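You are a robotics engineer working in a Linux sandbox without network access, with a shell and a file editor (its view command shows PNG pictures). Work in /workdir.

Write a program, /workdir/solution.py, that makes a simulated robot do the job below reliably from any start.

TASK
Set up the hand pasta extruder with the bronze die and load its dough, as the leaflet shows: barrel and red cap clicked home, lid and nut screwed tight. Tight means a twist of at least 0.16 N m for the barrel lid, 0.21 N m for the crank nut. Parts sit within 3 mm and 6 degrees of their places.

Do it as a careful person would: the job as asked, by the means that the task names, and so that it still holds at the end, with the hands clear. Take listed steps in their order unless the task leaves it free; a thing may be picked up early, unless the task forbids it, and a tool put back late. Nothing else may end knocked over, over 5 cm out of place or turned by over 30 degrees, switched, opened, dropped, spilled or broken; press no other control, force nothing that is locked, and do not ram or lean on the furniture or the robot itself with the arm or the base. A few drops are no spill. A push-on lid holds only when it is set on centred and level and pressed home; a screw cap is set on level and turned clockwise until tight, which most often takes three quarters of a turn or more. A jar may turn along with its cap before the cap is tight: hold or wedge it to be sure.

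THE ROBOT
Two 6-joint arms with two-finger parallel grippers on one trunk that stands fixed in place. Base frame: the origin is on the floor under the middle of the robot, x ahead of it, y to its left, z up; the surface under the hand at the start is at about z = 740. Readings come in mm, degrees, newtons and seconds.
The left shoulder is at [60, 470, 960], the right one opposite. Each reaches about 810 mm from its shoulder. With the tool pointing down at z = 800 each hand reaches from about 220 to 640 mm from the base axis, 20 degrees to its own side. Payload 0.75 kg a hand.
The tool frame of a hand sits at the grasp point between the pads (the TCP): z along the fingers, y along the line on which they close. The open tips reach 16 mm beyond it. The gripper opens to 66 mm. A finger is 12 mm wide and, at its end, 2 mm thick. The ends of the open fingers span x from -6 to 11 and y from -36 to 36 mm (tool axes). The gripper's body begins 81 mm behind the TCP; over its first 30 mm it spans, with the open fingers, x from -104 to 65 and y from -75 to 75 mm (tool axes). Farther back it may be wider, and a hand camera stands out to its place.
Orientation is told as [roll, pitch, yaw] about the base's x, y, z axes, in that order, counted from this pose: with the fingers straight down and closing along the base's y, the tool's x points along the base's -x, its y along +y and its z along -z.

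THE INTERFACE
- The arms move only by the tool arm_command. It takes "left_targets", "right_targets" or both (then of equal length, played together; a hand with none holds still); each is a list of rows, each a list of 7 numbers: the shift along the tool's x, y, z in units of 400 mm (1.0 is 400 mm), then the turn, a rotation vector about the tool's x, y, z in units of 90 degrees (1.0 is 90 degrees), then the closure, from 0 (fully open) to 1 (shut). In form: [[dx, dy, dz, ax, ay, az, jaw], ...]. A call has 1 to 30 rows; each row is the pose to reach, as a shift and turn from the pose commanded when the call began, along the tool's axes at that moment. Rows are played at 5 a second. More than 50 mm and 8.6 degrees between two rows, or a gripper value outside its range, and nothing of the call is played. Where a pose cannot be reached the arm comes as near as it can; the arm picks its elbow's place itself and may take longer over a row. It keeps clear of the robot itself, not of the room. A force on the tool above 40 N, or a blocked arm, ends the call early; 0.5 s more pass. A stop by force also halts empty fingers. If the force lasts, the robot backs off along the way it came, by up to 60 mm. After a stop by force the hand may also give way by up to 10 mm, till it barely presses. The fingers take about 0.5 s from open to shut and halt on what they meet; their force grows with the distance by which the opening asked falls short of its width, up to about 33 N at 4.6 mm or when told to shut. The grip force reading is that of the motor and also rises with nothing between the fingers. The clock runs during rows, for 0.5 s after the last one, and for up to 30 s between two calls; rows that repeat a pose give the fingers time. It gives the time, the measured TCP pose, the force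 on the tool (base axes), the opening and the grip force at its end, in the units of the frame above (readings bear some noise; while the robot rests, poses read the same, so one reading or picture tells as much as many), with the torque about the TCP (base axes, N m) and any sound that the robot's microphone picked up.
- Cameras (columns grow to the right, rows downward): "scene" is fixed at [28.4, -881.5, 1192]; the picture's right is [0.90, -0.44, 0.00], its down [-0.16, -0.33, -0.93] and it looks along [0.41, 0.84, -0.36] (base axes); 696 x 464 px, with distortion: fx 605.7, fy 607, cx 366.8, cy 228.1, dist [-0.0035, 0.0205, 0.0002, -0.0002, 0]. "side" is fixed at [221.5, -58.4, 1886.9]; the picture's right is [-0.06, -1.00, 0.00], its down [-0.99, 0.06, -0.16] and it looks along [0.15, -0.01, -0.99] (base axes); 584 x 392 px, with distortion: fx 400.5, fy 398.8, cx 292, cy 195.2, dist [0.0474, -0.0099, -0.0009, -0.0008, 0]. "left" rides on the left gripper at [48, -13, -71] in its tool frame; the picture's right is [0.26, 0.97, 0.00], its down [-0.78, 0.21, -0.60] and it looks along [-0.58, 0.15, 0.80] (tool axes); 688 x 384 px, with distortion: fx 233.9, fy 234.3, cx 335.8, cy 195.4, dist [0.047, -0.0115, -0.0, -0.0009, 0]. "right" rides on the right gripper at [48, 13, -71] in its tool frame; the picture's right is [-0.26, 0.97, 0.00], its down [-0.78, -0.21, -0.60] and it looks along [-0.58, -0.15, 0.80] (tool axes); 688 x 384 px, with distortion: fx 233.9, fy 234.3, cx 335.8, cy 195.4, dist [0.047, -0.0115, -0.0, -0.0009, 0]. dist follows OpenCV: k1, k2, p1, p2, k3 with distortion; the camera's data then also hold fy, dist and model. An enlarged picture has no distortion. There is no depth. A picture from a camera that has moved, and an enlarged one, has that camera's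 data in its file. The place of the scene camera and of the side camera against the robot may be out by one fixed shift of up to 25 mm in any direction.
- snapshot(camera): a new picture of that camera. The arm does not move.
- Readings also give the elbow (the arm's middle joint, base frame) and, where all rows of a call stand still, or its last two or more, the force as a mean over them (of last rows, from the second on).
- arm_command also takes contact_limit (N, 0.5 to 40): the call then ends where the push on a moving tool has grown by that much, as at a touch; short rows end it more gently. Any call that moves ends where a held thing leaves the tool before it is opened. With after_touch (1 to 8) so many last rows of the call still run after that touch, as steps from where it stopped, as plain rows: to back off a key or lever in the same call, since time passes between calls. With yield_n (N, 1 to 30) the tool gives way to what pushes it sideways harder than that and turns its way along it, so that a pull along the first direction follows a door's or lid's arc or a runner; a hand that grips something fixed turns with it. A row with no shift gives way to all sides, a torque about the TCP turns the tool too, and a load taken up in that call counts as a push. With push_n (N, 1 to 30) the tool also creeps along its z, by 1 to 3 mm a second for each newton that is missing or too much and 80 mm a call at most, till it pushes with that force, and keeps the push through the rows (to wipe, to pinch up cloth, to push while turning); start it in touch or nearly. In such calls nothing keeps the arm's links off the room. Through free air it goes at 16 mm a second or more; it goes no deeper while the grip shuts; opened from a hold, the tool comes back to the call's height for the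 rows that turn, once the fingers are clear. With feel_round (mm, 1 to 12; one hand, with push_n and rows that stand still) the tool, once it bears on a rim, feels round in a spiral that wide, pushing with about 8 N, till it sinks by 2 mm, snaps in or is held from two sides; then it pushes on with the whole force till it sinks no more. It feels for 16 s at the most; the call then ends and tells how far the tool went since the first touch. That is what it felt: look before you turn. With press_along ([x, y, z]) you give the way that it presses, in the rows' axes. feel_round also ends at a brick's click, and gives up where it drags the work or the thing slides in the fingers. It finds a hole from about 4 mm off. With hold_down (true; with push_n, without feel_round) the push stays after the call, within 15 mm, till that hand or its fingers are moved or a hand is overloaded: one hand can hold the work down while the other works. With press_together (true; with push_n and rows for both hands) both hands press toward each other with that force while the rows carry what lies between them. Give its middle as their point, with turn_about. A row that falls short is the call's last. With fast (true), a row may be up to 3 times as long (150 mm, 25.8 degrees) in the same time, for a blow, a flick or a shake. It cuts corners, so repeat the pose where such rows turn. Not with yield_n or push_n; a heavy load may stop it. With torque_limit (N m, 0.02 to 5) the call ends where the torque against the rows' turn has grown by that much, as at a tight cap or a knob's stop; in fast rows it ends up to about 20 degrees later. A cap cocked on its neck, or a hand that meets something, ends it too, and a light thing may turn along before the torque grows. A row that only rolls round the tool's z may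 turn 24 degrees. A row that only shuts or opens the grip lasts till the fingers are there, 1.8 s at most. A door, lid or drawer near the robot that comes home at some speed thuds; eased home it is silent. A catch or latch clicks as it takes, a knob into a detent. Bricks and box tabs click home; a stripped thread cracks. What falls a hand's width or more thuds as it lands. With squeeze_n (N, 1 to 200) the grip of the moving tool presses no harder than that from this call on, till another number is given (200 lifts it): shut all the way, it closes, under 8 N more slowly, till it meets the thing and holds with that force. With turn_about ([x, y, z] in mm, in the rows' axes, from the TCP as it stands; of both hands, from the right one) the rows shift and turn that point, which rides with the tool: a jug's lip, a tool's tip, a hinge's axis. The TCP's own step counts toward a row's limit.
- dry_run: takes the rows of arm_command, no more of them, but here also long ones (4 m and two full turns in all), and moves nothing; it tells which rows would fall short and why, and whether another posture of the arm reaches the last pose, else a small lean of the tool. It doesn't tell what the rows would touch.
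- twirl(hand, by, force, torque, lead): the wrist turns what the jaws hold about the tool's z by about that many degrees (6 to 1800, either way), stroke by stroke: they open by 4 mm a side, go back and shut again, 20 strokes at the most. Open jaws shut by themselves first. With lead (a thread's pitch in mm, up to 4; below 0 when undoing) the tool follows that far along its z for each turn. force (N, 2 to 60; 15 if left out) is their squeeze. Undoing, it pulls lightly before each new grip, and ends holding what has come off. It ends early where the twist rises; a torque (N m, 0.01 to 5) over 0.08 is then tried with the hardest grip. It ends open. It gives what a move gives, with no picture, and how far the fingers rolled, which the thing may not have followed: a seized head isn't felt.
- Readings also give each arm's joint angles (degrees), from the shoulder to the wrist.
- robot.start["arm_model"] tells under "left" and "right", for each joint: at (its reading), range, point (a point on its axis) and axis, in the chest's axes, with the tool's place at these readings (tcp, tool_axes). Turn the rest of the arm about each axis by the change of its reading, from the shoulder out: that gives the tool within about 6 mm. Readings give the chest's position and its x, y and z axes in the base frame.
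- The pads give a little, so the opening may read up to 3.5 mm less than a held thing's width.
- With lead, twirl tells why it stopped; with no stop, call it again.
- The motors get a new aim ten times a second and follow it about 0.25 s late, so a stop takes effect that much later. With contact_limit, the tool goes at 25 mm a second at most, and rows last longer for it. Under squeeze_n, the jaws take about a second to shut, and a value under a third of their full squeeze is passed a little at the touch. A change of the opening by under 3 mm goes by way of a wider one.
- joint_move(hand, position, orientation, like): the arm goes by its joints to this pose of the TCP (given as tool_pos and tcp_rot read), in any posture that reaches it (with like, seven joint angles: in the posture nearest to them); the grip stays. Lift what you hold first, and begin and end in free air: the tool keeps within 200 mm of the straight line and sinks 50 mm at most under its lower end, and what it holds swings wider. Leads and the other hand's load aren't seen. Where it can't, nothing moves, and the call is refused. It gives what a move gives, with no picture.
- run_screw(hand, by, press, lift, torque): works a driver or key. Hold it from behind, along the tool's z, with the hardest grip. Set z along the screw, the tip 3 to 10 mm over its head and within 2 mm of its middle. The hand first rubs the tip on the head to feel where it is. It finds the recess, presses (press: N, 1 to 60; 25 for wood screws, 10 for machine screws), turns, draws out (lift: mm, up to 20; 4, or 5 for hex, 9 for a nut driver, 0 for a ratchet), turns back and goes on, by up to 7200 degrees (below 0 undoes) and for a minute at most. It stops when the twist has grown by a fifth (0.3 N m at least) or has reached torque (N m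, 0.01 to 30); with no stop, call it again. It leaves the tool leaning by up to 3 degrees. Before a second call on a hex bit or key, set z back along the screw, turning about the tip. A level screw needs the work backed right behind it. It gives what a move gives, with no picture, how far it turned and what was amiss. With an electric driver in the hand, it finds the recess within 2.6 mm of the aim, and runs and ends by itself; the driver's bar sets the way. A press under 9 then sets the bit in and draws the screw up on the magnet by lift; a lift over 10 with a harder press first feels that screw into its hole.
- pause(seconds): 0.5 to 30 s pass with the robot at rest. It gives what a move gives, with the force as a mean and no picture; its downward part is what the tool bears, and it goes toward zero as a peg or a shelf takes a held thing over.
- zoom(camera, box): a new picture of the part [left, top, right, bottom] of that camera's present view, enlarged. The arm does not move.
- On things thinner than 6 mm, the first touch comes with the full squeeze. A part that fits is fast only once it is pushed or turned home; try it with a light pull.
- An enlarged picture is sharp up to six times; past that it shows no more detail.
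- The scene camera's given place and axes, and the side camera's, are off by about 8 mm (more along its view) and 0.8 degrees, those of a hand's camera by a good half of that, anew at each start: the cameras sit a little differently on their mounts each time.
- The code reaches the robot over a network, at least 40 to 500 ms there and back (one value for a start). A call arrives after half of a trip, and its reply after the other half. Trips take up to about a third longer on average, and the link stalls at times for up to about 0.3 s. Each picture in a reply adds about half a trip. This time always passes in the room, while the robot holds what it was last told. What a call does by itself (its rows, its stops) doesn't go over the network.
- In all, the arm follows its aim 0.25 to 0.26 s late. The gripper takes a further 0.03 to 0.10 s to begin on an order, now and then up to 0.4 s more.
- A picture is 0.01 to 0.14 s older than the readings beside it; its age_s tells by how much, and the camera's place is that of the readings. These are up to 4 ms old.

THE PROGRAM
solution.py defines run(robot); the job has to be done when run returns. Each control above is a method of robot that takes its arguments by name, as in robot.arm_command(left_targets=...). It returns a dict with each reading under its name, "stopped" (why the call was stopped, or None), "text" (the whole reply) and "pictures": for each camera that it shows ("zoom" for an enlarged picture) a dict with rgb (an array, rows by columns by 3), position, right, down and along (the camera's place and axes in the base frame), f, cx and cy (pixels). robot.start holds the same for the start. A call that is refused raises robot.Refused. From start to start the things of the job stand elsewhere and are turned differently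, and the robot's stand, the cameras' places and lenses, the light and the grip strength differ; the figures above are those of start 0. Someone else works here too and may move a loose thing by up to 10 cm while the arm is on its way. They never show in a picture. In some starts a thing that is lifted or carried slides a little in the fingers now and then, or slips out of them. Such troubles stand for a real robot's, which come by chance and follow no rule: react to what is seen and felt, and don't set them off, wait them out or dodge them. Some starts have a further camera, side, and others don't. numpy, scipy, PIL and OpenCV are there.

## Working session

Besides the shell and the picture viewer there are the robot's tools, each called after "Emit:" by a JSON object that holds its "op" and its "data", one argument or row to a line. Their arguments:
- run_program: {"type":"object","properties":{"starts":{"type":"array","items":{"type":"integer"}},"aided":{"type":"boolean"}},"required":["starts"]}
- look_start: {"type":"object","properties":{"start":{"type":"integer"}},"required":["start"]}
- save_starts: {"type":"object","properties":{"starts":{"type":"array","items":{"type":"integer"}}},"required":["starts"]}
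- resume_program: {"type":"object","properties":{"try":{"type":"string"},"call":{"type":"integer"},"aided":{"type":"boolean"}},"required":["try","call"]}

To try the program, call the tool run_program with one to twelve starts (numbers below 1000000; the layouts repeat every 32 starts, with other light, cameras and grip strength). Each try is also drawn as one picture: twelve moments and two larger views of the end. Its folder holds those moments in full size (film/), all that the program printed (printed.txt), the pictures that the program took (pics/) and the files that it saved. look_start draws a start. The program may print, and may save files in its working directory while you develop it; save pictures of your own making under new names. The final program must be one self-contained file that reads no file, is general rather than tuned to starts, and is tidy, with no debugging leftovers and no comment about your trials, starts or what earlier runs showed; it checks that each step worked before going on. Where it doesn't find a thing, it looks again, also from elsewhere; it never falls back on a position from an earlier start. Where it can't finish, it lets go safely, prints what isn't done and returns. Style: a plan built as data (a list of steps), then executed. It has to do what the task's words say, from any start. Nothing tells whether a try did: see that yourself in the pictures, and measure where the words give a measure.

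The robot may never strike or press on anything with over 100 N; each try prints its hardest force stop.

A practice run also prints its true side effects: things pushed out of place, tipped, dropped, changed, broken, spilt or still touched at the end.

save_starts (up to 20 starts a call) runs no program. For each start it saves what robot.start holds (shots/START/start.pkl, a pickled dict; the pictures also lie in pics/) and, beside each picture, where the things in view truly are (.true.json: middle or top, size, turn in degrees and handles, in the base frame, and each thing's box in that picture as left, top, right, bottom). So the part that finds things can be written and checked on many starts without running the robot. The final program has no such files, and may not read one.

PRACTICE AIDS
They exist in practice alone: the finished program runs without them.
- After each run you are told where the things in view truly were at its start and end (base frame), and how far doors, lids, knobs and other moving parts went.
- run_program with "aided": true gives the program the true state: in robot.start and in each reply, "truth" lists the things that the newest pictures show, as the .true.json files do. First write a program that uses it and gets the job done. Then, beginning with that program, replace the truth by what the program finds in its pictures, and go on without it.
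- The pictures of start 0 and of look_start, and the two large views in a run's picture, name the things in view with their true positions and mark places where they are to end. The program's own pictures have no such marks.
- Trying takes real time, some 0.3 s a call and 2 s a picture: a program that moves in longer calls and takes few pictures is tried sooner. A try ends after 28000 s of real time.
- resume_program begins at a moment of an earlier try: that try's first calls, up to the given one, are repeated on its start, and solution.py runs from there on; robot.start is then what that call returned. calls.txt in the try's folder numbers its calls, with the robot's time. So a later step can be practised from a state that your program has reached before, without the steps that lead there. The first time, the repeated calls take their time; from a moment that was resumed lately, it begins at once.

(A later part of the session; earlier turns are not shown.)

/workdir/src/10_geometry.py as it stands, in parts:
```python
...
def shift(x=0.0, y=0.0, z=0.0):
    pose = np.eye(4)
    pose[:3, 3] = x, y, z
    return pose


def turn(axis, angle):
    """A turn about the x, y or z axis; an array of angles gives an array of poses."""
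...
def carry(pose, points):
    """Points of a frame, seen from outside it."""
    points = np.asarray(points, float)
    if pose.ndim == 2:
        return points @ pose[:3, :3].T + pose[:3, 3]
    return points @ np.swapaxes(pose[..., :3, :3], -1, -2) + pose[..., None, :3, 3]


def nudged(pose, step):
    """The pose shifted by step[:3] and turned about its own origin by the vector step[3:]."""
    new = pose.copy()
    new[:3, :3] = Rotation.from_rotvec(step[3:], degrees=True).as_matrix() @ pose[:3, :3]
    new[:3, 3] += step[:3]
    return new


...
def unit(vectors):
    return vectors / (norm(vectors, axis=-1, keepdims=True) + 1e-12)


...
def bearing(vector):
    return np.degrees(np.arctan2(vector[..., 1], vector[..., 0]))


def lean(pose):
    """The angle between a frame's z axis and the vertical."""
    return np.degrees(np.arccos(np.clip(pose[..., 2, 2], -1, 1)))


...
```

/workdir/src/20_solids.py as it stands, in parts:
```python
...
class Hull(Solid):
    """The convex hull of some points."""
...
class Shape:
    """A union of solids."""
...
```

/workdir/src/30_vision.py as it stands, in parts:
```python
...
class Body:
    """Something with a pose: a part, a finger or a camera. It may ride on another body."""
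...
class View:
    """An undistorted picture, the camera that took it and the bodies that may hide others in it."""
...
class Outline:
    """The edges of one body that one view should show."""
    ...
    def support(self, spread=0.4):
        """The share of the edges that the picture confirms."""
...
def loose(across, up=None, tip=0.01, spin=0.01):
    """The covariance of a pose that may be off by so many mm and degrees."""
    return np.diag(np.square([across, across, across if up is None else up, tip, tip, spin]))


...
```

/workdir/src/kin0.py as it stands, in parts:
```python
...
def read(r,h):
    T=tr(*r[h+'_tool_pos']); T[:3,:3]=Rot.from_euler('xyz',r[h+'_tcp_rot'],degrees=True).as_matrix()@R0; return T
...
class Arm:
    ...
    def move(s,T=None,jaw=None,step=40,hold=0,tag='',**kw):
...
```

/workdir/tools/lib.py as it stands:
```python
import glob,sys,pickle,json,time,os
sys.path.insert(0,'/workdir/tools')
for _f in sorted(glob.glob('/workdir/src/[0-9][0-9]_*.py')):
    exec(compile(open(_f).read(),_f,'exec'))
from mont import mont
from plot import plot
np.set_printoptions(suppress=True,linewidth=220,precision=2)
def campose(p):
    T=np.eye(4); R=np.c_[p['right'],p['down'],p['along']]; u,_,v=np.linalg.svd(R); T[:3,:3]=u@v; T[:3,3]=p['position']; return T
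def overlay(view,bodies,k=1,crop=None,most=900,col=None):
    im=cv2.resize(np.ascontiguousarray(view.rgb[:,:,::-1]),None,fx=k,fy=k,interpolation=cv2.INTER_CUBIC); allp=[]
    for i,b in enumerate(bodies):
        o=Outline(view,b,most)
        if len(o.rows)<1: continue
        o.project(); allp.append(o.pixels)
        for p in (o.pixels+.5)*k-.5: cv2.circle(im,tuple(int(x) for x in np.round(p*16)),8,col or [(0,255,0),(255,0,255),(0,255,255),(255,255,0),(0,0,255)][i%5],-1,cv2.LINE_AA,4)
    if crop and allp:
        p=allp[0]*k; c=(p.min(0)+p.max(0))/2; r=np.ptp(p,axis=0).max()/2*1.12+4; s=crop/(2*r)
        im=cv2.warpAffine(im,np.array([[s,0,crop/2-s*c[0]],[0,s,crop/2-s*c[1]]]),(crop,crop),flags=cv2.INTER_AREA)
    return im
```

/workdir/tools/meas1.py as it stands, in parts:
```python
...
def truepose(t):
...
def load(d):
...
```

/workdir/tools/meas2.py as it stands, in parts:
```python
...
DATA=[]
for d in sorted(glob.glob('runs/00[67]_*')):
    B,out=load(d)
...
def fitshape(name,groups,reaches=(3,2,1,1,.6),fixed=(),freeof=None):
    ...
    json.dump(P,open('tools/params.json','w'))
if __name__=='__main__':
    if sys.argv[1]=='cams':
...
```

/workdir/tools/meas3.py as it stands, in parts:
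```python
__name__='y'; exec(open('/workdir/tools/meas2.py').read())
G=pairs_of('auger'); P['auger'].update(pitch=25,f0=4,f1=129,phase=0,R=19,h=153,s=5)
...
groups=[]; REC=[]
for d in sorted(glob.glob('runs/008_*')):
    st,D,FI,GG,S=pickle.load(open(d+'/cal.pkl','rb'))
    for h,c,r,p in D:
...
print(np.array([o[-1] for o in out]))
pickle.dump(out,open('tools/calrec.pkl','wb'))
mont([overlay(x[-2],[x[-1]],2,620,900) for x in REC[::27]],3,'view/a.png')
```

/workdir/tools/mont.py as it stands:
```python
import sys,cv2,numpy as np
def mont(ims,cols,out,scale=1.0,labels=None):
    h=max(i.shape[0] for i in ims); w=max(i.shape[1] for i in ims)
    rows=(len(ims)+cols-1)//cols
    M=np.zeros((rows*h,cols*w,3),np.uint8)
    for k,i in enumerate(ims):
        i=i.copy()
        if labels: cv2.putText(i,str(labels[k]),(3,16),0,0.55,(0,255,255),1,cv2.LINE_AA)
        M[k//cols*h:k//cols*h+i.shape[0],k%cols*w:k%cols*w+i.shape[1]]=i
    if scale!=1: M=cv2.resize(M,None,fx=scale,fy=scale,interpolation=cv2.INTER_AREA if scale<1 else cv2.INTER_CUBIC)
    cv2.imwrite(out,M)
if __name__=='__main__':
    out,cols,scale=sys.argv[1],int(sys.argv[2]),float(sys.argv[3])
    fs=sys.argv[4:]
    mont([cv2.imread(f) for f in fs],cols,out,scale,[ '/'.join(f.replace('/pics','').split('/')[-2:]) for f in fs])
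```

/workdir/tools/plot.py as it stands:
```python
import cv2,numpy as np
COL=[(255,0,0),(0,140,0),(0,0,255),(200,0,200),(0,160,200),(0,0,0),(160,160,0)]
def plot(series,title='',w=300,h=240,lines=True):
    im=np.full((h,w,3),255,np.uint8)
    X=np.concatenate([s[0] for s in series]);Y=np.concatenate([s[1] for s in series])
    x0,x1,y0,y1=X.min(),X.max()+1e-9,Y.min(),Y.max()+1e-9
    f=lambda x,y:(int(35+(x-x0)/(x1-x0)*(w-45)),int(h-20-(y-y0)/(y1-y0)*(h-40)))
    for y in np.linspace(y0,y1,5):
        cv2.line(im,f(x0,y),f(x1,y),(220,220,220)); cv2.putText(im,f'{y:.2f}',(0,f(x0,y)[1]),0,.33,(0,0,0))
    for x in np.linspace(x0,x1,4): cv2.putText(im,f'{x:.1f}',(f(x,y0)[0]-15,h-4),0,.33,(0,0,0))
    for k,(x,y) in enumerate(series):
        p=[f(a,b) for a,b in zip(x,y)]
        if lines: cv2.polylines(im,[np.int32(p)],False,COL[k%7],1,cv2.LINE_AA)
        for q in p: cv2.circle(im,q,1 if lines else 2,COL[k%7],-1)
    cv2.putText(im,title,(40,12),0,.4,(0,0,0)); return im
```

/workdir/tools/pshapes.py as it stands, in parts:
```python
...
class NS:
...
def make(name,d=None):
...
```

View /workdir/view/a.png

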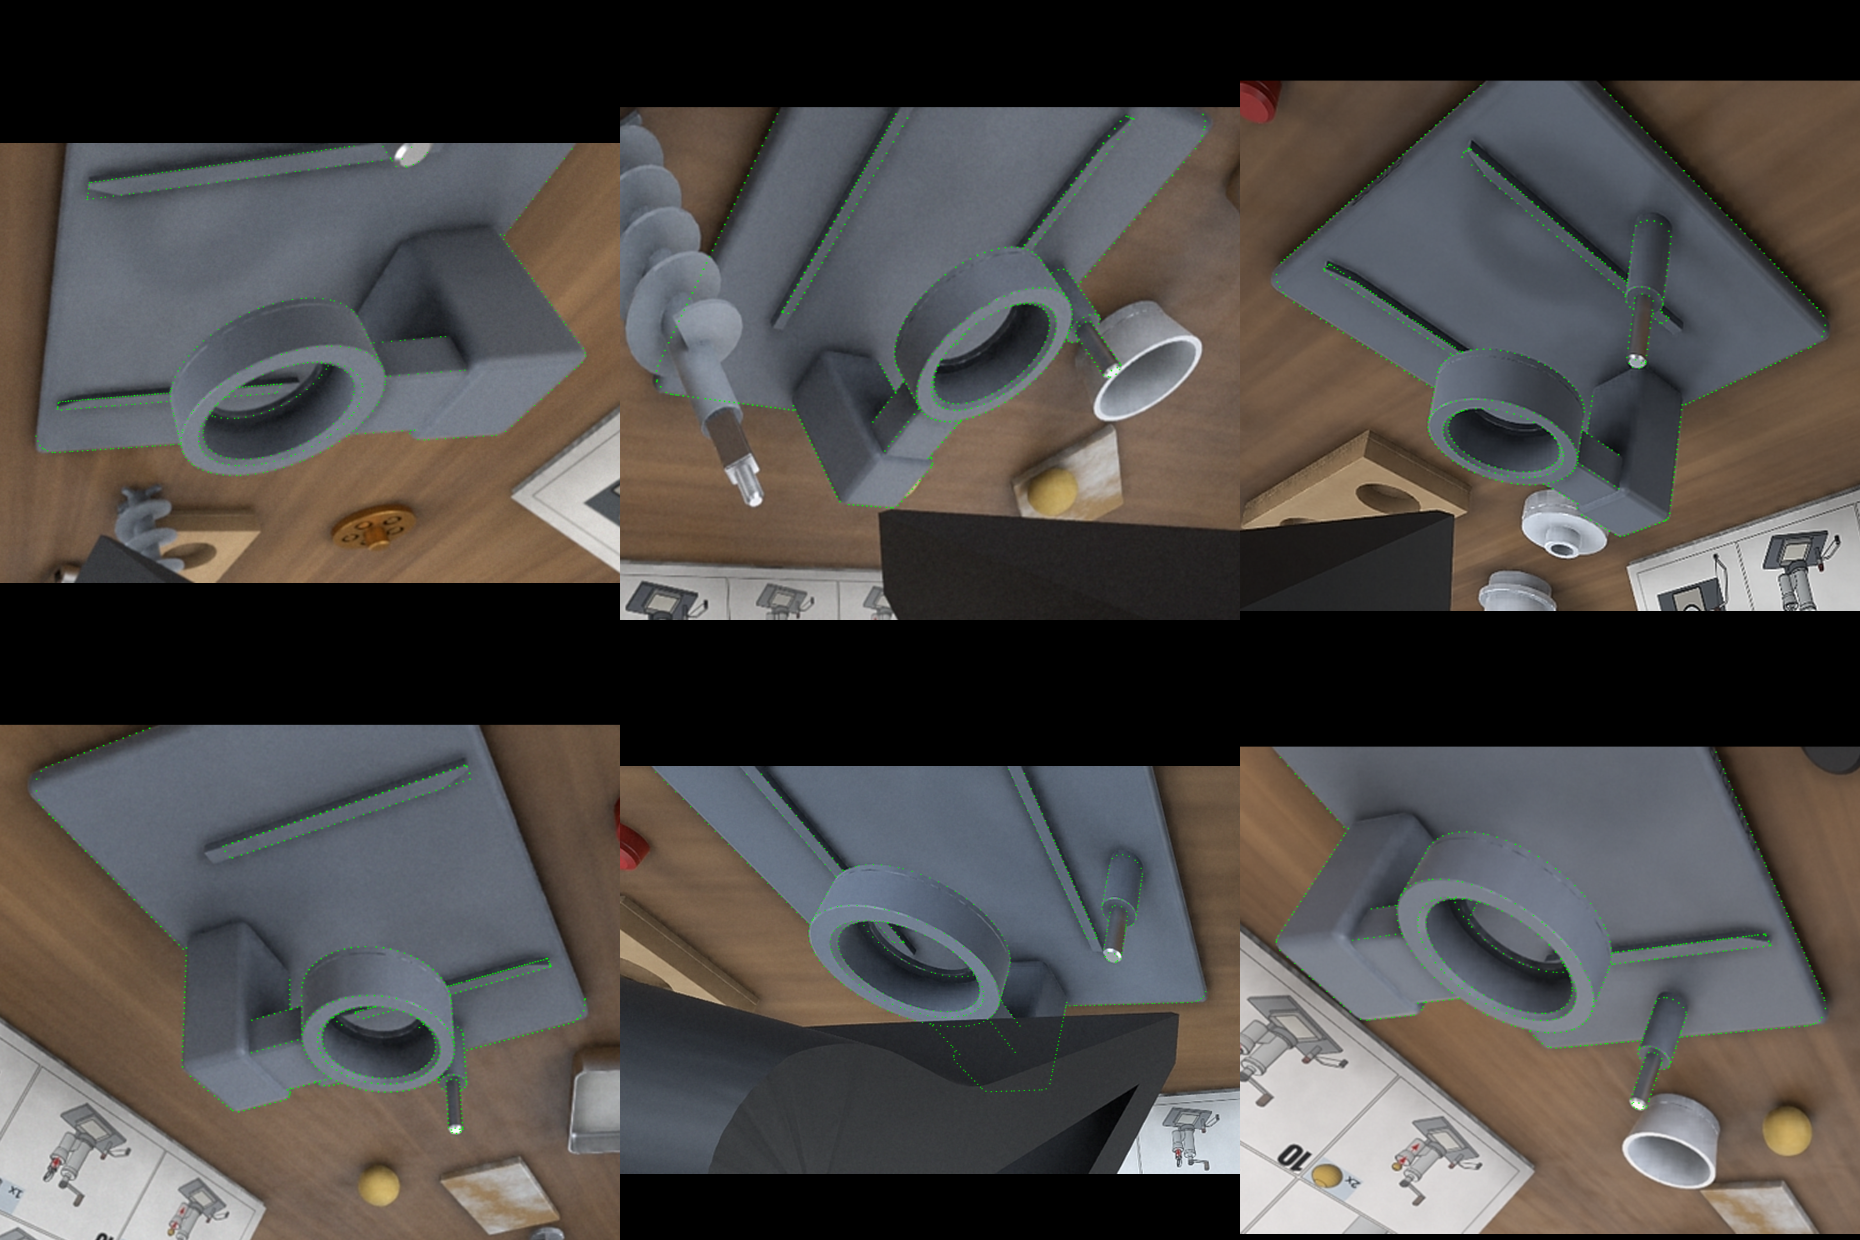

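```bash
cd /workdir && cat > tools/meas4.py <<'EOF'
_n=__name__; __name__='y'; exec(open('/workdir/tools/meas2.py').read().replace("for d in sorted(glob.glob('runs/00[67]_*')):","for d in []:")); __name__=_n
K={}; exec(open('src/kin0.py').read(),K)
def design(h,r,c,C0,terms):
    T=K['read'](r,h); q=K['ik'](h,T); F=K['fk'](h,q,True); J=np.zeros((6,6))
    for i,k in enumerate([2,1,1,2,1,2]):
        ax=F[i][:3,k]; J[:3,i]=np.radians(np.cross(ax,C0[:3,3]-F[i][:3,3])); J[3:,i]=ax
    cols=[J, np.kron(np.eye(2),C0[:3,:3])]; sd=[3]*6+[4]*3+[.5]*3
    masses=[(1,carry(F[1],[20,0,200]),.8),(2,carry(F[2],[0,0,160]),.74),(5,carry(F[5],[-5,0,-110]),.9)]
    tau=np.array([sum(m*9.81e-3*np.cross(p-F[i][:3,3],-UP)@J[3:,i] for l,p,m in masses if l>=i) for i in range(6)])
    if 'g' in terms: cols.append((J*tau)[:,1:5]); sd+=[1]*4
    if 'b' in terms: cols.append(np.r_[np.c_[np.eye(3),np.radians(np.cross(np.eye(3),C0[:3,3]-F[0][:3,3]).T)],np.c_[np.zeros((3,3)),np.eye(3)]]); sd+=[5]*3+[1]*3
    if 'p' in terms: cols.append(J*np.tanh((c-q+[0,.9,.7,0,0,0])/.15)); sd+=[.5]*6
    if 's' in terms: cols.append((J*np.tanh(tau/.05))[:,3:]); sd+=[.5]*3
    if 'q' in terms: cols.append(J*np.radians(q-[0,20,70,0,70,0])); sd+=[1]*6
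    return np.hstack(cols),np.array(sd),q,tau,J
def calib(rec,terms):
    A=[design(o[1],o[3],o[2],o[4],terms) for o in rec]; Y=np.array([gap(o[4],o[5]) for o in rec]); sd=A[0][1]
    W=[inv(o[6]*4+loose(.4,.4,.1,.1)) for o in rec]; w=np.ones(len(rec))
    for it in range(8):
        H=np.diag(1/sd**2)+sum(k*a[0].T@m@a[0] for a,m,k in zip(A,W,w)); x=np.linalg.solve(H,sum(k*a[0].T@m@y for a,m,y,k in zip(A,W,Y,w)))
        R=np.array([y-a[0]@x for a,y in zip(A,Y)]); e=np.array([r@m@r for r,m in zip(R,W)]); w=1/(1+e/(3*np.median(e)))
    return x,R,A
if __name__=='__main__':
    out=pickle.load(open('tools/calrec.pkl','rb'))
    if len(sys.argv)>1: P['stand'].update(h=14,pr=3,ch=91,cr=3,z0=65,z1=90.5,zc=88.5,zl=68,bz0=70,bz1=88,py=86,p1z=52,p2z=83,rz=18,ry0=52,ry1=57)
    S=make('stand'); groups=[]; REC=[]; i=0
    for d in sorted(glob.glob('runs/008_*')):
        st,D,FI,GG,SS=pickle.load(open(d+'/cal.pkl','rb'))
        X={h:calib([o for o in out if o[:2]==(d,h) and o[-1]>.75],'g')[0] for h in('left','right')}
        for h,c,r,p in D:
            b=Body(S,truepose(st)); C0=campose(p); C=Body(None,nudged(C0,design(h,r,c,C0,'g')[0]@X[h])); v=View(p,C)
            fit([(v,b)],{C:loose(4,4,1.5,1.5)},(8,5,3,1.5),400); s=Outline(v,b).support(); v.blurs={}
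            if s>.6: groups.append([(v,b)])
            REC.append((d,h,c,r,C0,C,v,b))
    fitshape('stand',groups[::3],(2,1.5,1,1,.7),fixed=('x0','x1','y0','y1','ch'),freeof=lambda pr:{pr[0][0].camera:loose(10,10,3,3)})
    S=make('stand'); out=[]
    for d,h,c,r,C0,C,v,b in REC:
        b.shape=S; cov=fit([(v,b)],{C:loose(10,10,3,3)},(3,1.5,.8),600)[C]; out.append((d,h,c,r,C0,C.pose,cov,Outline(v,b).support())); v.blurs={}
    print(np.percentile([o[-1] for o in out],[0,5,10,25,50,90]))
    pickle.dump(out,open('tools/calrec.pkl','wb'))
    mont([overlay(x[-2],[x[-1]],2,620,900)[100:520] for x in REC[::54]],3,'view/a.png')
EOF
python3 tools/meas4.py 1; python3 tools/meas4.py; cat > tools/meas5.py <<'EOF'
__name__='y'; exec(open('/workdir/tools/meas4.py').read())
out=pickle.load(open('tools/calrec.pkl','rb'))
for terms in sys.argv[1:]:
  print('terms',terms)
  for d in sorted(glob.glob('runs/008_*')):
    for h in('left','right'):
        rec=[o for o in out if o[:2]==(d,h) and o[-1]>.7]
        x,R,A=calib(rec,terms)
        print(d[-2:],h[0],len(rec),'mad',np.median(abs(R),0)*1.48,'x',' '.join(f'{v:.2f}' for v in x) if '!' in terms else '')
EOF
python3 tools/meas5.py '!' 'g!' gb gp gs gq
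```

```text
terms !
12 l 11 mad [1.25 1.23 1.29 0.12 0.16 0.1 ] x 0.18 0.93 -1.08 0.38 1.18 1.31 -2.04 0.77 4.48 -0.14 0.01 0.09
12 r 16 mad [1.18 0.85 1.29 0.14 0.23 0.07] x -0.83 -0.38 -0.03 3.19 -0.36 5.32 -2.07 4.31 -8.53 0.05 -0.16 0.09
t3 l 14 mad [0.65 0.53 0.89 0.13 0.17 0.07] x 0.43 0.18 -0.44 -1.43 0.15 2.95 -0.60 -2.62 3.55 -0.37 -0.40 -0.18
t3 r 11 mad [2.36 1.19 1.61 0.11 0.19 0.3 ] x -0.21 -0.40 0.13 1.97 -2.14 4.42 5.11 0.71 -2.57 -0.06 -0.04 0.06
t5 l 17 mad [1.52 1.04 1.04 0.15 0.2  0.1 ] x 0.14 -0.39 0.23 -0.94 -0.75 -2.35 -0.57 6.75 -5.11 0.11 -0.13 -0.16
t5 r 13 mad [1.14 0.56 1.21 0.09 0.2  0.12] x -0.02 -0.40 0.42 1.40 -1.87 -0.76 -2.98 -0.51 2.83 -0.30 -0.17 -0.11
terms g!
12 l 11 mad [1.27 1.26 1.06 0.21 0.15 0.05] x 0.19 1.24 -2.08 0.39 1.01 1.32 -2.10 0.82 4.18 0.06 0.00 0.08 -0.05 0.27 -0.78 -0.18
12 r 16 mad [0.83 0.96 1.44 0.11 0.17 0.05] x -0.92 -1.15 1.12 3.28 -0.58 5.24 -1.39 4.58 -7.54 0.19 -0.21 0.03 0.06 -0.17 -0.12 -0.22
t3 l 14 mad [0.81 0.63 1.03 0.09 0.17 0.1 ] x 0.46 -0.10 -0.18 -1.47 0.04 3.00 -0.87 -2.72 3.87 -0.28 -0.35 -0.14 0.02 -0.03 -0.25 -0.03
t3 r 11 mad [1.2  1.46 0.94 0.14 0.22 0.26] x -0.14 -1.04 1.50 1.96 -2.23 4.51 4.49 1.28 -1.96 -0.01 -0.04 0.05 0.06 -0.24 0.10 -0.44
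t5 l 17 mad [1.96 1.2  1.17 0.12 0.24 0.1 ] x 0.16 -0.75 1.19 -0.97 -0.83 -2.33 -0.84 6.83 -4.55 0.16 -0.09 -0.13 0.03 -0.19 0.15 0.06
t5 r 13 mad [0.67 0.44 0.89 0.16 0.18 0.13] x -0.06 -0.89 -0.21 1.43 -1.92 -0.80 -2.60 -0.34 3.34 -0.33 -0.18 -0.13 0.05 0.20 0.18 -0.10
terms gb
12 l 11 mad [0.6  0.69 0.31 0.04 0.08 0.05] x 
12 r 16 mad [0.8  0.76 0.84 0.08 0.18 0.03] x 
t3 l 14 mad [0.61 0.51 0.48 0.04 0.13 0.05] x 
t3 r 11 mad [0.88 0.72 0.9  0.05 0.13 0.07] x 
t5 l 17 mad [1.35 0.77 0.36 0.07 0.18 0.05] x 
t5 r 13 mad [1.13 0.41 0.91 0.08 0.16 0.07] x 
terms gp
12 l 11 mad [1.26 0.84 1.07 0.15 0.11 0.05] x 
12 r 16 mad [0.91 0.93 1.49 0.14 0.15 0.06] x 
t3 l 14 mad [0.73 0.61 1.13 0.11 0.16 0.08] x 
t3 r 11 mad [1.29 1.16 0.84 0.12 0.18 0.21] x 
t5 l 17 mad [1.58 1.15 0.96 0.09 0.18 0.08] x 
t5 r 13 mad [0.79 0.48 0.89 0.16 0.22 0.08] x 
terms gs
12 l 11 mad [1.25 1.25 1.08 0.16 0.13 0.05] x 
12 r 16 mad [0.82 0.96 1.4  0.12 0.18 0.06] x 
t3 l 14 mad [0.85 0.61 1.06 0.09 0.16 0.09] x 
t3 r 11 mad [1.01 1.52 1.05 0.16 0.21 0.25] x 
t5 l 17 mad [1.93 1.26 1.14 0.11 0.25 0.1 ] x 
t5 r 13 mad [0.67 0.57 0.84 0.17 0.19 0.15] x 
terms gq
12 l 11 mad [0.82 1.06 0.76 0.16 0.16 0.17] x 
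12 r 16 mad [0.95 0.93 1.36 0.14 0.16 0.08] x 
t3 l 14 mad [0.94 0.57 1.1  0.09 0.18 0.11] x 
t3 r 11 mad [1.8  1.05 0.86 0.16 0.13 0.18] x 
t5 l 17 mad [1.55 0.66 1.1  0.11 0.23 0.08] x 
t5 r 13 mad [1.   0.52 0.62 0.1  0.16 0.14] x 
```

```bash
cd /workdir && sed -i '1s/_n=__name__/_n4=__name__/; 1s/__name__=_n$/__name__=_n4/' tools/meas4.py; python3 tools/meas4.py 1; python3 tools/meas4.py; python3 tools/meas5.py '' 'g!' gb gp
```

```text
stand h=13.5 pr=4.4 cx0=57.8 cx1=92.2 cy=20.4 cr=5.6 R=33.9 z0=64.5 z1=89.9 ri=25.4 rc=27.3 zc=88.0 rl=20.5 zl=68.4 by=15.1 bz0=69.2 bz1=86.9 py=88.0 p1r=7.9 p1z=51.2 p2r=3.9 p2z=82.3 rx0=-71.5 rx1=39.9 ry0=52.0 ry1=58.0 rz=17.8
[0.63 0.74 0.77 0.81 0.84 0.88]
stand h=13.1 pr=4.5 cx0=57.7 cx1=92.2 cy=20.4 cr=6.1 R=33.9 z0=64.1 z1=89.6 ri=25.4 rc=27.4 zc=87.7 rl=20.6 zl=68.2 by=15.0 bz0=68.8 bz1=86.6 py=88.0 p1r=7.9 p1z=50.6 p2r=3.9 p2z=82.0 rx0=-71.5 rx1=39.6 ry0=52.0 ry1=58.0 rz=17.4
[0.64 0.74 0.77 0.81 0.84 0.88]
terms 
12 l 24 mad [0.37 0.63 0.59 0.08 0.06 0.04] x 
12 r 26 mad [1.61 0.99 1.53 0.22 0.24 0.09] x 
t3 l 26 mad [0.92 0.75 0.95 0.07 0.14 0.11] x 
t3 r 26 mad [1.76 1.77 1.9  0.14 0.24 0.24] x 
t5 l 26 mad [1.01 1.1  1.38 0.2  0.21 0.07] x 
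t5 r 25 mad [1.9  1.18 1.02 0.07 0.09 0.17] x 
terms g!
12 l 24 mad [0.46 0.69 0.53 0.1  0.07 0.05] x 0.09 0.75 -0.22 0.40 0.86 1.21 -1.23 0.40 5.15 -0.08 -0.02 0.05 -0.03 -0.05 -0.19 -0.04
12 r 26 mad [0.97 1.26 1.05 0.16 0.14 0.06] x -0.92 -1.00 1.55 3.25 -0.66 5.26 -1.67 4.47 -9.50 0.00 -0.16 0.05 0.06 -0.26 0.29 0.01
t3 l 26 mad [0.73 0.83 0.65 0.1  0.09 0.11] x 0.44 -0.48 -0.19 -1.49 -0.11 3.05 0.30 -2.83 3.76 -0.32 -0.38 -0.20 0.05 0.07 0.33 0.18
t3 r 26 mad [1.8  1.95 1.16 0.18 0.16 0.23] x -0.10 -1.14 1.98 1.87 -2.45 4.49 4.15 1.04 -3.40 -0.04 0.00 0.08 0.08 -0.30 0.25 -0.25
t5 l 26 mad [1.23 1.13 1.08 0.17 0.19 0.07] x 0.17 -0.87 0.70 -1.02 -0.97 -2.29 -0.50 6.66 -5.54 0.02 -0.09 -0.14 0.04 -0.01 0.49 0.28
t5 r 25 mad [1.46 1.4  0.73 0.13 0.1  0.14] x -0.03 -0.82 0.49 1.45 -1.93 -0.81 -3.04 -0.84 1.68 -0.39 -0.17 -0.11 0.06 0.05 0.34 -0.17
terms gb
12 l 24 mad [0.29 0.33 0.46 0.04 0.06 0.05] x 
12 r 26 mad [0.49 0.39 0.35 0.05 0.05 0.04] x 
t3 l 26 mad [0.34 0.36 0.26 0.04 0.06 0.04] x 
t3 r 26 mad [0.54 0.3  0.28 0.04 0.05 0.08] x 
t5 l 26 mad [0.36 0.25 0.29 0.04 0.06 0.04] x 
t5 r 25 mad [0.45 0.16 0.43 0.03 0.06 0.03] x 
terms gp
12 l 24 mad [0.5  0.63 0.49 0.1  0.07 0.07] x 
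12 r 26 mad [0.76 0.97 1.   0.18 0.12 0.08] x 
t3 l 26 mad [0.73 0.79 0.58 0.09 0.09 0.08] x 
t3 r 26 mad [1.49 2.   1.17 0.17 0.14 0.24] x 
t5 l 26 mad [1.17 1.07 1.1  0.17 0.17 0.06] x 
t5 r 25 mad [1.39 1.34 0.69 0.09 0.09 0.12] x 
```

View /workdir/view/a.png

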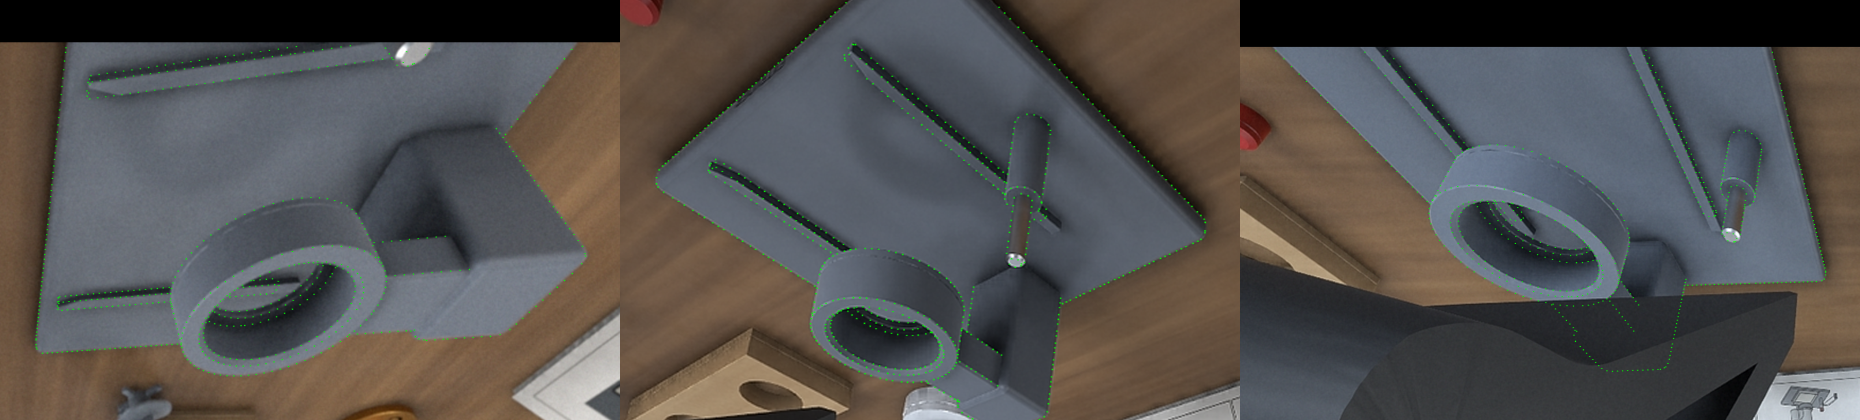

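```bash
cd /workdir && python3 - <<'EOF'
import json
P=json.load(open('tools/params.json')); s=P['stand']
s.update(h=12,pr=3.5,cx0=58,cx1=92,cy=20,ch=89.5,cr=4,z0=63,z1=88.5,zc=86.5,zl=67,bz0=67.7,bz1=85.5,p1z=49.5,p2z=81,rz=16.3)
json.dump(P,open('tools/params.json','w'))
EOF
sed -i "s/,'y1','ch')/,'y1')/" tools/meas4.py; python3 tools/meas4.py; python3 tools/meas4.py; python3 tools/meas5.py 'b' 'gb!' gbp gbq; python3 - <<'EOF'
exec(open('/workdir/tools/lib.py').read())
st,D,FI,GG,S=pickle.load(open('runs/008_start5/cal.pkl','rb'))
g=lambda p:np.uint8(255*(p['rgb'][:,:,::-1]/255)**.6)
print([(x[0],x[1]) for x in FI])
mont([g(FI[k][j]) for j in (3,4) for k in (4,6,7)],3,'view/a.png',.9)
EOF
```

```text
stand h=12.2 pr=4.5 cx0=58.0 cx1=91.7 cy=20.0 ch=89.0 cr=4.2 R=33.9 z0=63.2 z1=88.7 ri=25.3 rc=27.3 zc=86.8 rl=20.5 zl=67.3 by=15.0 bz0=67.9 bz1=85.7 py=87.8 p1r=7.9 p1z=49.8 p2r=3.9 p2z=81.1 rx0=-71.4 rx1=39.2 ry0=51.9 ry1=57.9 rz=16.6
[0.64 0.73 0.77 0.81 0.85 0.88]
stand h=12.2 pr=4.5 cx0=58.0 cx1=91.7 cy=20.0 ch=89.0 cr=4.2 R=33.9 z0=63.2 z1=88.6 ri=25.3 rc=27.3 zc=86.8 rl=20.5 zl=67.3 by=15.0 bz0=67.9 bz1=85.7 py=87.8 p1r=7.9 p1z=49.8 p2r=3.9 p2z=81.1 rx0=-71.4 rx1=39.0 ry0=51.9 ry1=57.9 rz=16.6
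[0.65 0.73 0.77 0.81 0.84 0.88]
terms b
12 l 23 mad [0.28 0.27 0.2  0.03 0.03 0.03] x 
12 r 26 mad [0.23 0.38 0.35 0.03 0.06 0.04] x 
t3 l 26 mad [0.31 0.25 0.17 0.04 0.07 0.02] x 
t3 r 26 mad [0.45 0.29 0.4  0.05 0.04 0.07] x 
t5 l 26 mad [0.27 0.23 0.31 0.04 0.03 0.03] x 
t5 r 25 mad [0.31 0.24 0.29 0.02 0.03 0.02] x 
terms gb!
12 l 23 mad [0.26 0.26 0.21 0.03 0.03 0.03] x -0.00 0.23 0.19 0.33 0.80 1.07 -1.03 -0.11 4.87 -0.15 -0.05 0.01 0.00 -0.01 0.02 0.07 2.91 -2.06 -0.90 0.06 -0.22 -0.00
12 r 26 mad [0.27 0.37 0.29 0.03 0.03 0.04] x -0.83 -0.35 0.45 3.19 -0.67 5.16 -0.54 4.43 -7.23 0.11 -0.34 -0.06 0.01 -0.09 0.13 0.04 -2.51 -2.53 -0.74 0.25 0.18 -0.09
t3 l 26 mad [0.37 0.22 0.18 0.04 0.07 0.02] x 0.44 0.31 -0.66 -1.52 0.03 2.99 0.27 -1.47 4.12 -0.11 -0.42 -0.21 0.00 0.03 0.01 -0.01 -2.49 1.45 -3.44 -0.01 -0.26 0.05
t3 r 26 mad [0.46 0.3  0.38 0.04 0.04 0.07] x -0.48 0.07 0.33 1.78 -2.58 4.19 3.56 1.62 0.62 0.19 0.01 0.10 0.00 -0.06 0.07 -0.05 -8.35 -0.83 -0.20 0.32 -0.07 -0.05
t5 l 26 mad [0.32 0.31 0.34 0.04 0.03 0.04] x 0.28 -0.52 -0.01 -0.85 -0.92 -2.09 -1.18 6.47 -4.46 0.11 0.01 -0.05 0.01 0.03 0.13 0.10 -2.94 1.15 -0.34 -0.06 0.53 0.03
t5 r 25 mad [0.31 0.21 0.37 0.04 0.05 0.03] x -0.32 -0.13 -0.02 1.43 -1.93 -1.02 -3.39 -0.18 3.64 -0.13 -0.12 -0.07 0.01 0.02 -0.07 -0.10 -5.23 -0.77 -2.21 0.09 -0.05 -0.04
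terms gbp
12 l 23 mad [0.29 0.27 0.21 0.03 0.03 0.03] x 
12 r 26 mad [0.24 0.37 0.3  0.03 0.03 0.04] x 
t3 l 26 mad [0.36 0.24 0.2  0.03 0.07 0.02] x 
t3 r 26 mad [0.43 0.27 0.35 0.04 0.04 0.08] x 
t5 l 26 mad [0.3  0.27 0.33 0.05 0.03 0.04] x 
t5 r 25 mad [0.3  0.23 0.39 0.05 0.06 0.02] x 
terms gbq
12 l 23 mad [0.24 0.17 0.25 0.03 0.03 0.01] x 
12 r 26 mad [0.26 0.32 0.25 0.04 0.04 0.04] x 
t3 l 26 mad [0.35 0.18 0.2  0.04 0.07 0.02] x 
t3 r 26 mad [0.44 0.26 0.35 0.05 0.05 0.06] x 
t5 l 26 mad [0.36 0.29 0.26 0.04 0.04 0.03] x 
t5 r 25 mad [0.31 0.17 0.31 0.03 0.06 0.03] x 
[('left', 66.0), ('left', 43.0), ('left', 20.0), ('left', 0.0), ('right', 66.0), ('right', 43.0), ('right', 20.0), ('right', 0.0)]
```

View /workdir/view/a.png

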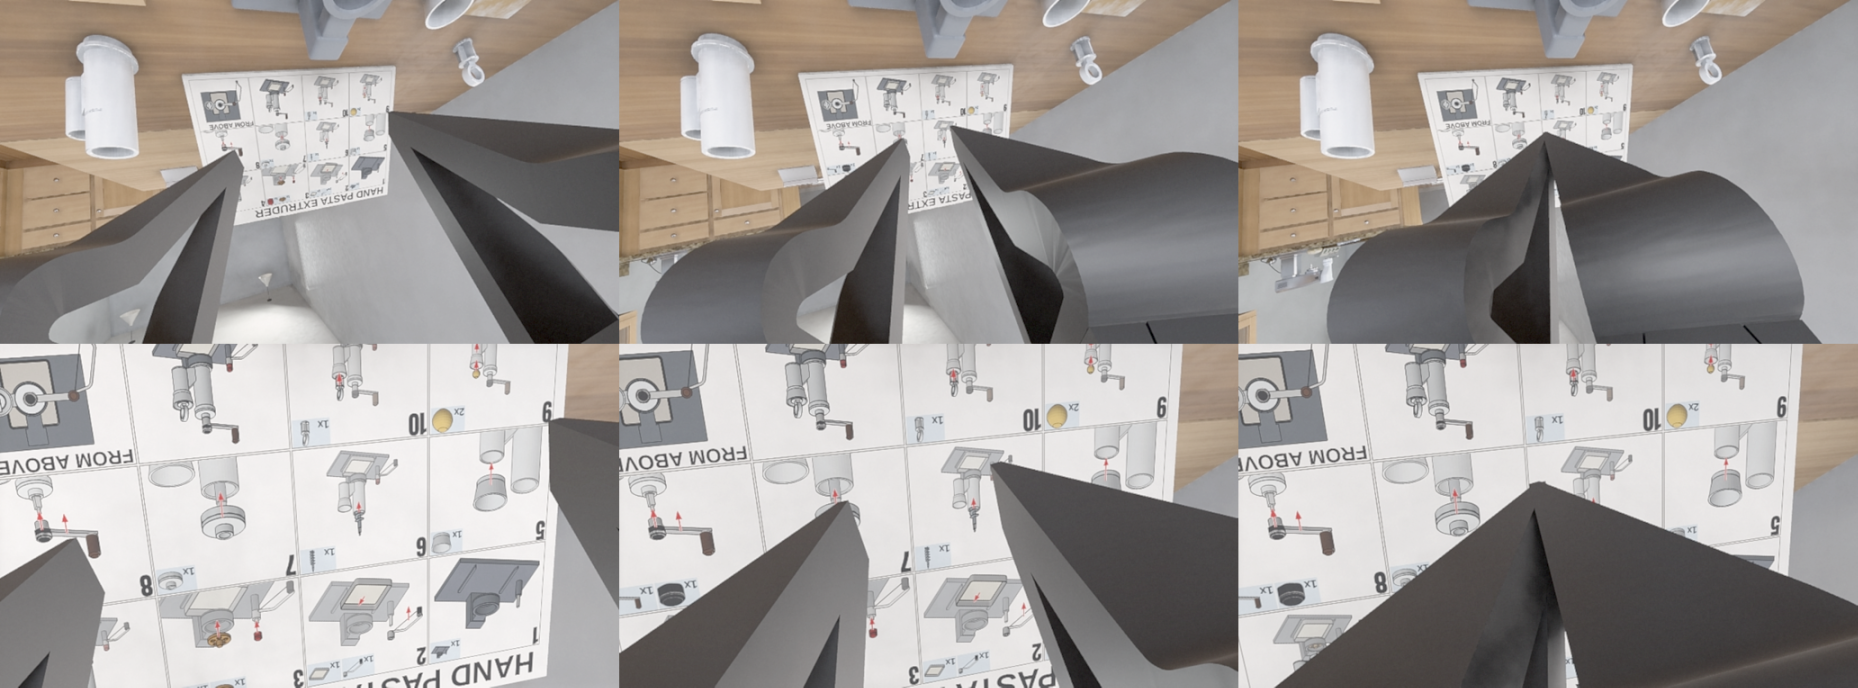

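```bash
cd /workdir
cat > src/40_linkage.py <<'EOF'
# ---------------------------------------------------------------- an arm's linkage

JOINT_AXES = "zyyzyz"
DOWNWARD = np.diag([-1.0, 1.0, -1.0])


def read_pose(reply, side):
    pose = shift(*reply[side + "_tool_pos"])
    pose[:3, :3] = Rotation.from_euler("xyz", reply[side + "_tcp_rot"], degrees=True).as_matrix() @ DOWNWARD
    return pose


def picture_pose(picture):
    pose = shift(*picture["position"])
    pose[:3, :3] = Rotation.from_matrix(np.c_[picture["right"], picture["down"], picture["along"]]).as_matrix()
    return pose


def pointing(place, heading, tilt, roll=0.0):
    """A tool pose whose fingers point down, raised by `tilt` toward `heading`."""
    return shift(*place) @ turn("z", heading) @ turn("y", 180 - np.asarray(tilt)) @ turn("z", roll)


class Linkage:
    """One arm's joints as the robot believes them to be, and the errors found by calibration.

    `errors` holds the steps by which the shoulder and the camera's mount are off, then the joints' zeros.
    """

    DOUBT = np.array([40, 40, 4, 0.4, 0.4, 6, 5, 5, 6, 0.3, 0.3, 0.3, 0.01, 0.6, 0.6, 2.5, 2.5, 4])

    def __init__(self, start, side):
        model = start["arm_model"][side]
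        moving = [0, 1, 3, 4, 5, 6]
        points, axes = np.array(model["point"])[moving], np.array(model["axis"])[moving]
        upper, fore, hand = points[2] - points[1], points[4] - points[2], model["tcp"] - points[4]
        self.shoulder = shift(*(points[1] + np.round(start["chest position"])))
        self.lengths = norm([upper, fore, hand], axis=1)
        self.bend = np.degrees(np.arccos(unit(upper) @ unit(fore)))
        self.bend = model["at"][3] - self.bend
        self.signs = np.sign([axes[0, 2], 1, 1, axes[3] @ fore, 1, axes[5] @ hand])
        self.limits = np.array(model["range"])[moving].T
        self.drawn_mount = inv(read_pose(start, side)) @ picture_pose(start["pictures"][side])
        self.errors, self.guess, self.doubt = np.zeros(18), np.zeros(18), self.DOUBT.copy()
        self.sightings = []

    def frames(self, joints):
        """The six links' frames, seen from the shoulder; the last is the tool's."""
        q = np.moveaxis(np.asarray(joints, float), -1, 0)
        upper, fore, hand = self.lengths
        frames = [turn("z", q[0])]
        frames.append(frames[-1] @ turn("y", q[1] + self.bend))
        frames.append(frames[-1] @ shift(z=upper) @ turn("y", q[2] - self.bend))
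        frames.append(frames[-1] @ shift(z=fore) @ turn("z", q[3]))
        frames.append(frames[-1] @ turn("y", q[4]))
        frames.append(frames[-1] @ turn("z", q[5]) @ shift(z=hand))
        return frames

    def solve(self, pose):
        """The joint angles for tool poses seen from the shoulder; NaN where out of reach."""
        upper, fore, hand = self.lengths
        wrist = pose[..., :3, 3] - hand * pose[..., :3, 2]
        span = norm(wrist, axis=-1)
        span = np.where((span < upper + fore) & (span > 50), span, np.nan)
        rise = np.arccos((upper ** 2 + span ** 2 - fore ** 2) / (2 * upper * span))
        lift = np.degrees(np.arccos(wrist[..., 2] / span) - rise)
        fold = 180 - np.degrees(np.arccos((upper ** 2 + fore ** 2 - span ** 2) / (2 * upper * fore)))
        rest = turn("y", -lift - fold) @ turn("z", -bearing(wrist)) @ pose
        return np.stack([bearing(wrist), lift - self.bend, fold + self.bend, bearing(rest[..., :, 2]), lean(rest),
                         bearing(rest[..., 2, :2] * [-1, 1])], -1)

    def base(self, errors=None):
        return nudged(self.shoulder, (self.errors if errors is None else errors)[:6])

    def mount(self, errors=None):
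        return nudged(self.drawn_mount, (self.errors if errors is None else errors)[6:12])

    def tool(self, joints, errors=None):
        """Where the tool truly is at these readings of the joints."""
        errors = self.errors if errors is None else errors
        return self.base(errors) @ self.frames(joints + errors[12:])[-1]

    def joints(self, pose):
        """The readings of the joints at which the tool truly has this pose."""
        return self.solve(inv(self.base()) @ pose) - self.errors[12:]

    def slack(self, joints):
        """Degrees left before a joint's end, a straight elbow or a straight wrist; below 0 if out of reach."""
        low = np.maximum(self.limits[0] + 4, [-120, -100, self.bend + 9, -170, 8, -175])
        return np.nan_to_num(np.minimum(joints - low, self.limits[1] - 4 - joints).min(-1), nan=-90)

    def calibrate(self, joints, camera_pose, covariance):
        """Takes in one more measured pose of the camera and fits the errors to all of them."""
        self.sightings.append((joints, camera_pose, inv(np.linalg.cholesky(covariance + loose(0.1, 0.1, 0.02, 0.02)))))
        postures, seen, whiten = (np.array(column) for column in zip(*self.sightings))

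        def misfit(errors):
            poses = self.tool(postures, errors) @ self.mount(errors)
            spins = Rotation.from_matrix(seen[:, :3, :3] @ poses[:, :3, :3].transpose(0, 2, 1)).as_rotvec(degrees=True)
            return (whiten @ np.c_[(seen - poses)[:, :3, 3], spins][..., None])[..., 0]

        weights = np.ones((len(seen), 1))
        for _ in range(4):
            now = misfit(self.errors)
            slopes = np.array([((misfit(self.errors + 0.001 * step) - now) * weights).ravel() / 0.001
                               for step in np.eye(18)]).T
            self.errors = self.errors - np.linalg.solve(
                slopes.T @ slopes + np.diag(self.doubt ** -2),
                slopes.T @ (now * weights).ravel() + (self.errors - self.guess) / self.doubt ** 2)
            weights = 1 / np.sqrt(1 + (misfit(self.errors) ** 2).sum(1, keepdims=True) / 40)
EOF
cat > tools/meas6.py <<'EOF'
__name__='y'; exec(open('/workdir/tools/meas4.py').read())
out=pickle.load(open('tools/calrec.pkl','rb'))
P['finger']=dict(a0=-4,a1=8,yi=0.3,t=2.2,b0=-20,b1=24,yj=2.5,u=22)
_make=make
def make(name,d=None):
    if name!='finger': return _make(name,d)
    p=NS(d or P[name]); return Shape(Hull([(x,y,16) for x in(p.a0,p.a1) for y in(p.yi,p.t)]+[(x,y,-40) for x in(p.b0,p.b1) for y in(p.yj,p.u)]))
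LK={}; ims=[]
for d in sorted(glob.glob('runs/008_*')):
    start=pickle.load(open('shots/'+d.split('start')[1]+'/start.pkl','rb'))
    st,D,FI,GG,S=pickle.load(open(d+'/cal.pkl','rb'))
    for h in('left','right'):
        L=LK[d,h]=Linkage(start,h); rec=[o for o in out if o[:2]==(d,h)]
        Q=[L.solve(inv(L.shoulder)@read_pose(o[3],h)) for o in rec]
        for k,(o,q) in enumerate(zip(rec,Q)):
            L.calibrate(q,o[5],o[6]*4)
            if k in(3,6,25): R=np.array([gap(L.tool(q)@L.mount(),o[5]) for o,q in zip(rec,Q)]); print(k,np.sqrt((R**2).mean(0)),end=' ')
        print(L.errors[6:12])
        for x in FI:
            if x[0]==h and d.endswith('5') and x[1]>10 and h=='right':
                C=Body(None,L.mount()); f=make('finger'); fm=Shape(Hull(f.skin*[1,-1,1]))
                v=View(x[3],C); ims.append(overlay(v,[Body(f,shift(y=x[1]/2)),Body(fm,shift(y=-x[1]/2))]))
pickle.dump({k:v.errors for k,v in LK.items()},open('tools/lk.pkl','wb'))
print(L.lengths,L.bend,L.shoulder[:3,3],L.drawn_mount)
mont(ims,3,'view/a.png',.9)
EOF
python3 tools/meas6.py
```

```text
3 [0.48 0.44 0.29 0.07 0.09 0.09] 6 [0.34 0.27 0.31 0.08 0.09 0.07] 25 [0.34 0.29 0.32 0.04 0.05 0.05] [-3.02 -0.55  4.08 -0.06 -0.02  0.01]
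3 [0.77 0.56 0.32 0.04 0.09 0.05] 6 [0.42 0.44 0.32 0.06 0.08 0.04] 25 [0.32 0.38 0.39 0.04 0.06 0.04] [  1.19  -0.35 -10.62   0.27   0.25   0.03]
3 [0.48 0.4  0.39 0.06 0.08 0.08] 6 [0.44 0.3  0.35 0.06 0.07 0.06] 25 [0.34 0.27 0.22 0.05 0.06 0.04] [-1.25  0.94  3.84  0.44 -0.29  0.02]
3 [0.51 0.4  0.42 0.07 0.08 0.07] 6 [0.55 0.49 0.39 0.06 0.07 0.07] 25 [0.46 0.31 0.55 0.05 0.08 0.06] [-2.84  3.17 -2.07 -0.09  0.2   0.01]
3 [0.51 0.65 0.51 0.19 0.08 0.12] 6 [0.52 0.46 0.31 0.07 0.07 0.06] 25 [0.33 0.36 0.22 0.06 0.05 0.04] [-2.82 -0.05 -8.54 -0.    0.19 -0.01]
3 [0.76 0.52 0.26 0.06 0.04 0.06] 6 [0.36 0.3  0.29 0.06 0.04 0.06] 25 [0.29 0.34 0.24 0.05 0.04 0.04] [-1.21 -3.89  2.39  0.14 -0.08  0.  ]
[305.9  299.94 199.75] 11.239453874831064 [  60. -470.  960.] [[ -0.26  -0.78  -0.58  48.28]
 [  0.97  -0.21  -0.15  12.64]
 [  0.    -0.6    0.8  -69.55]
 [  0.     0.     0.     1.  ]]
```

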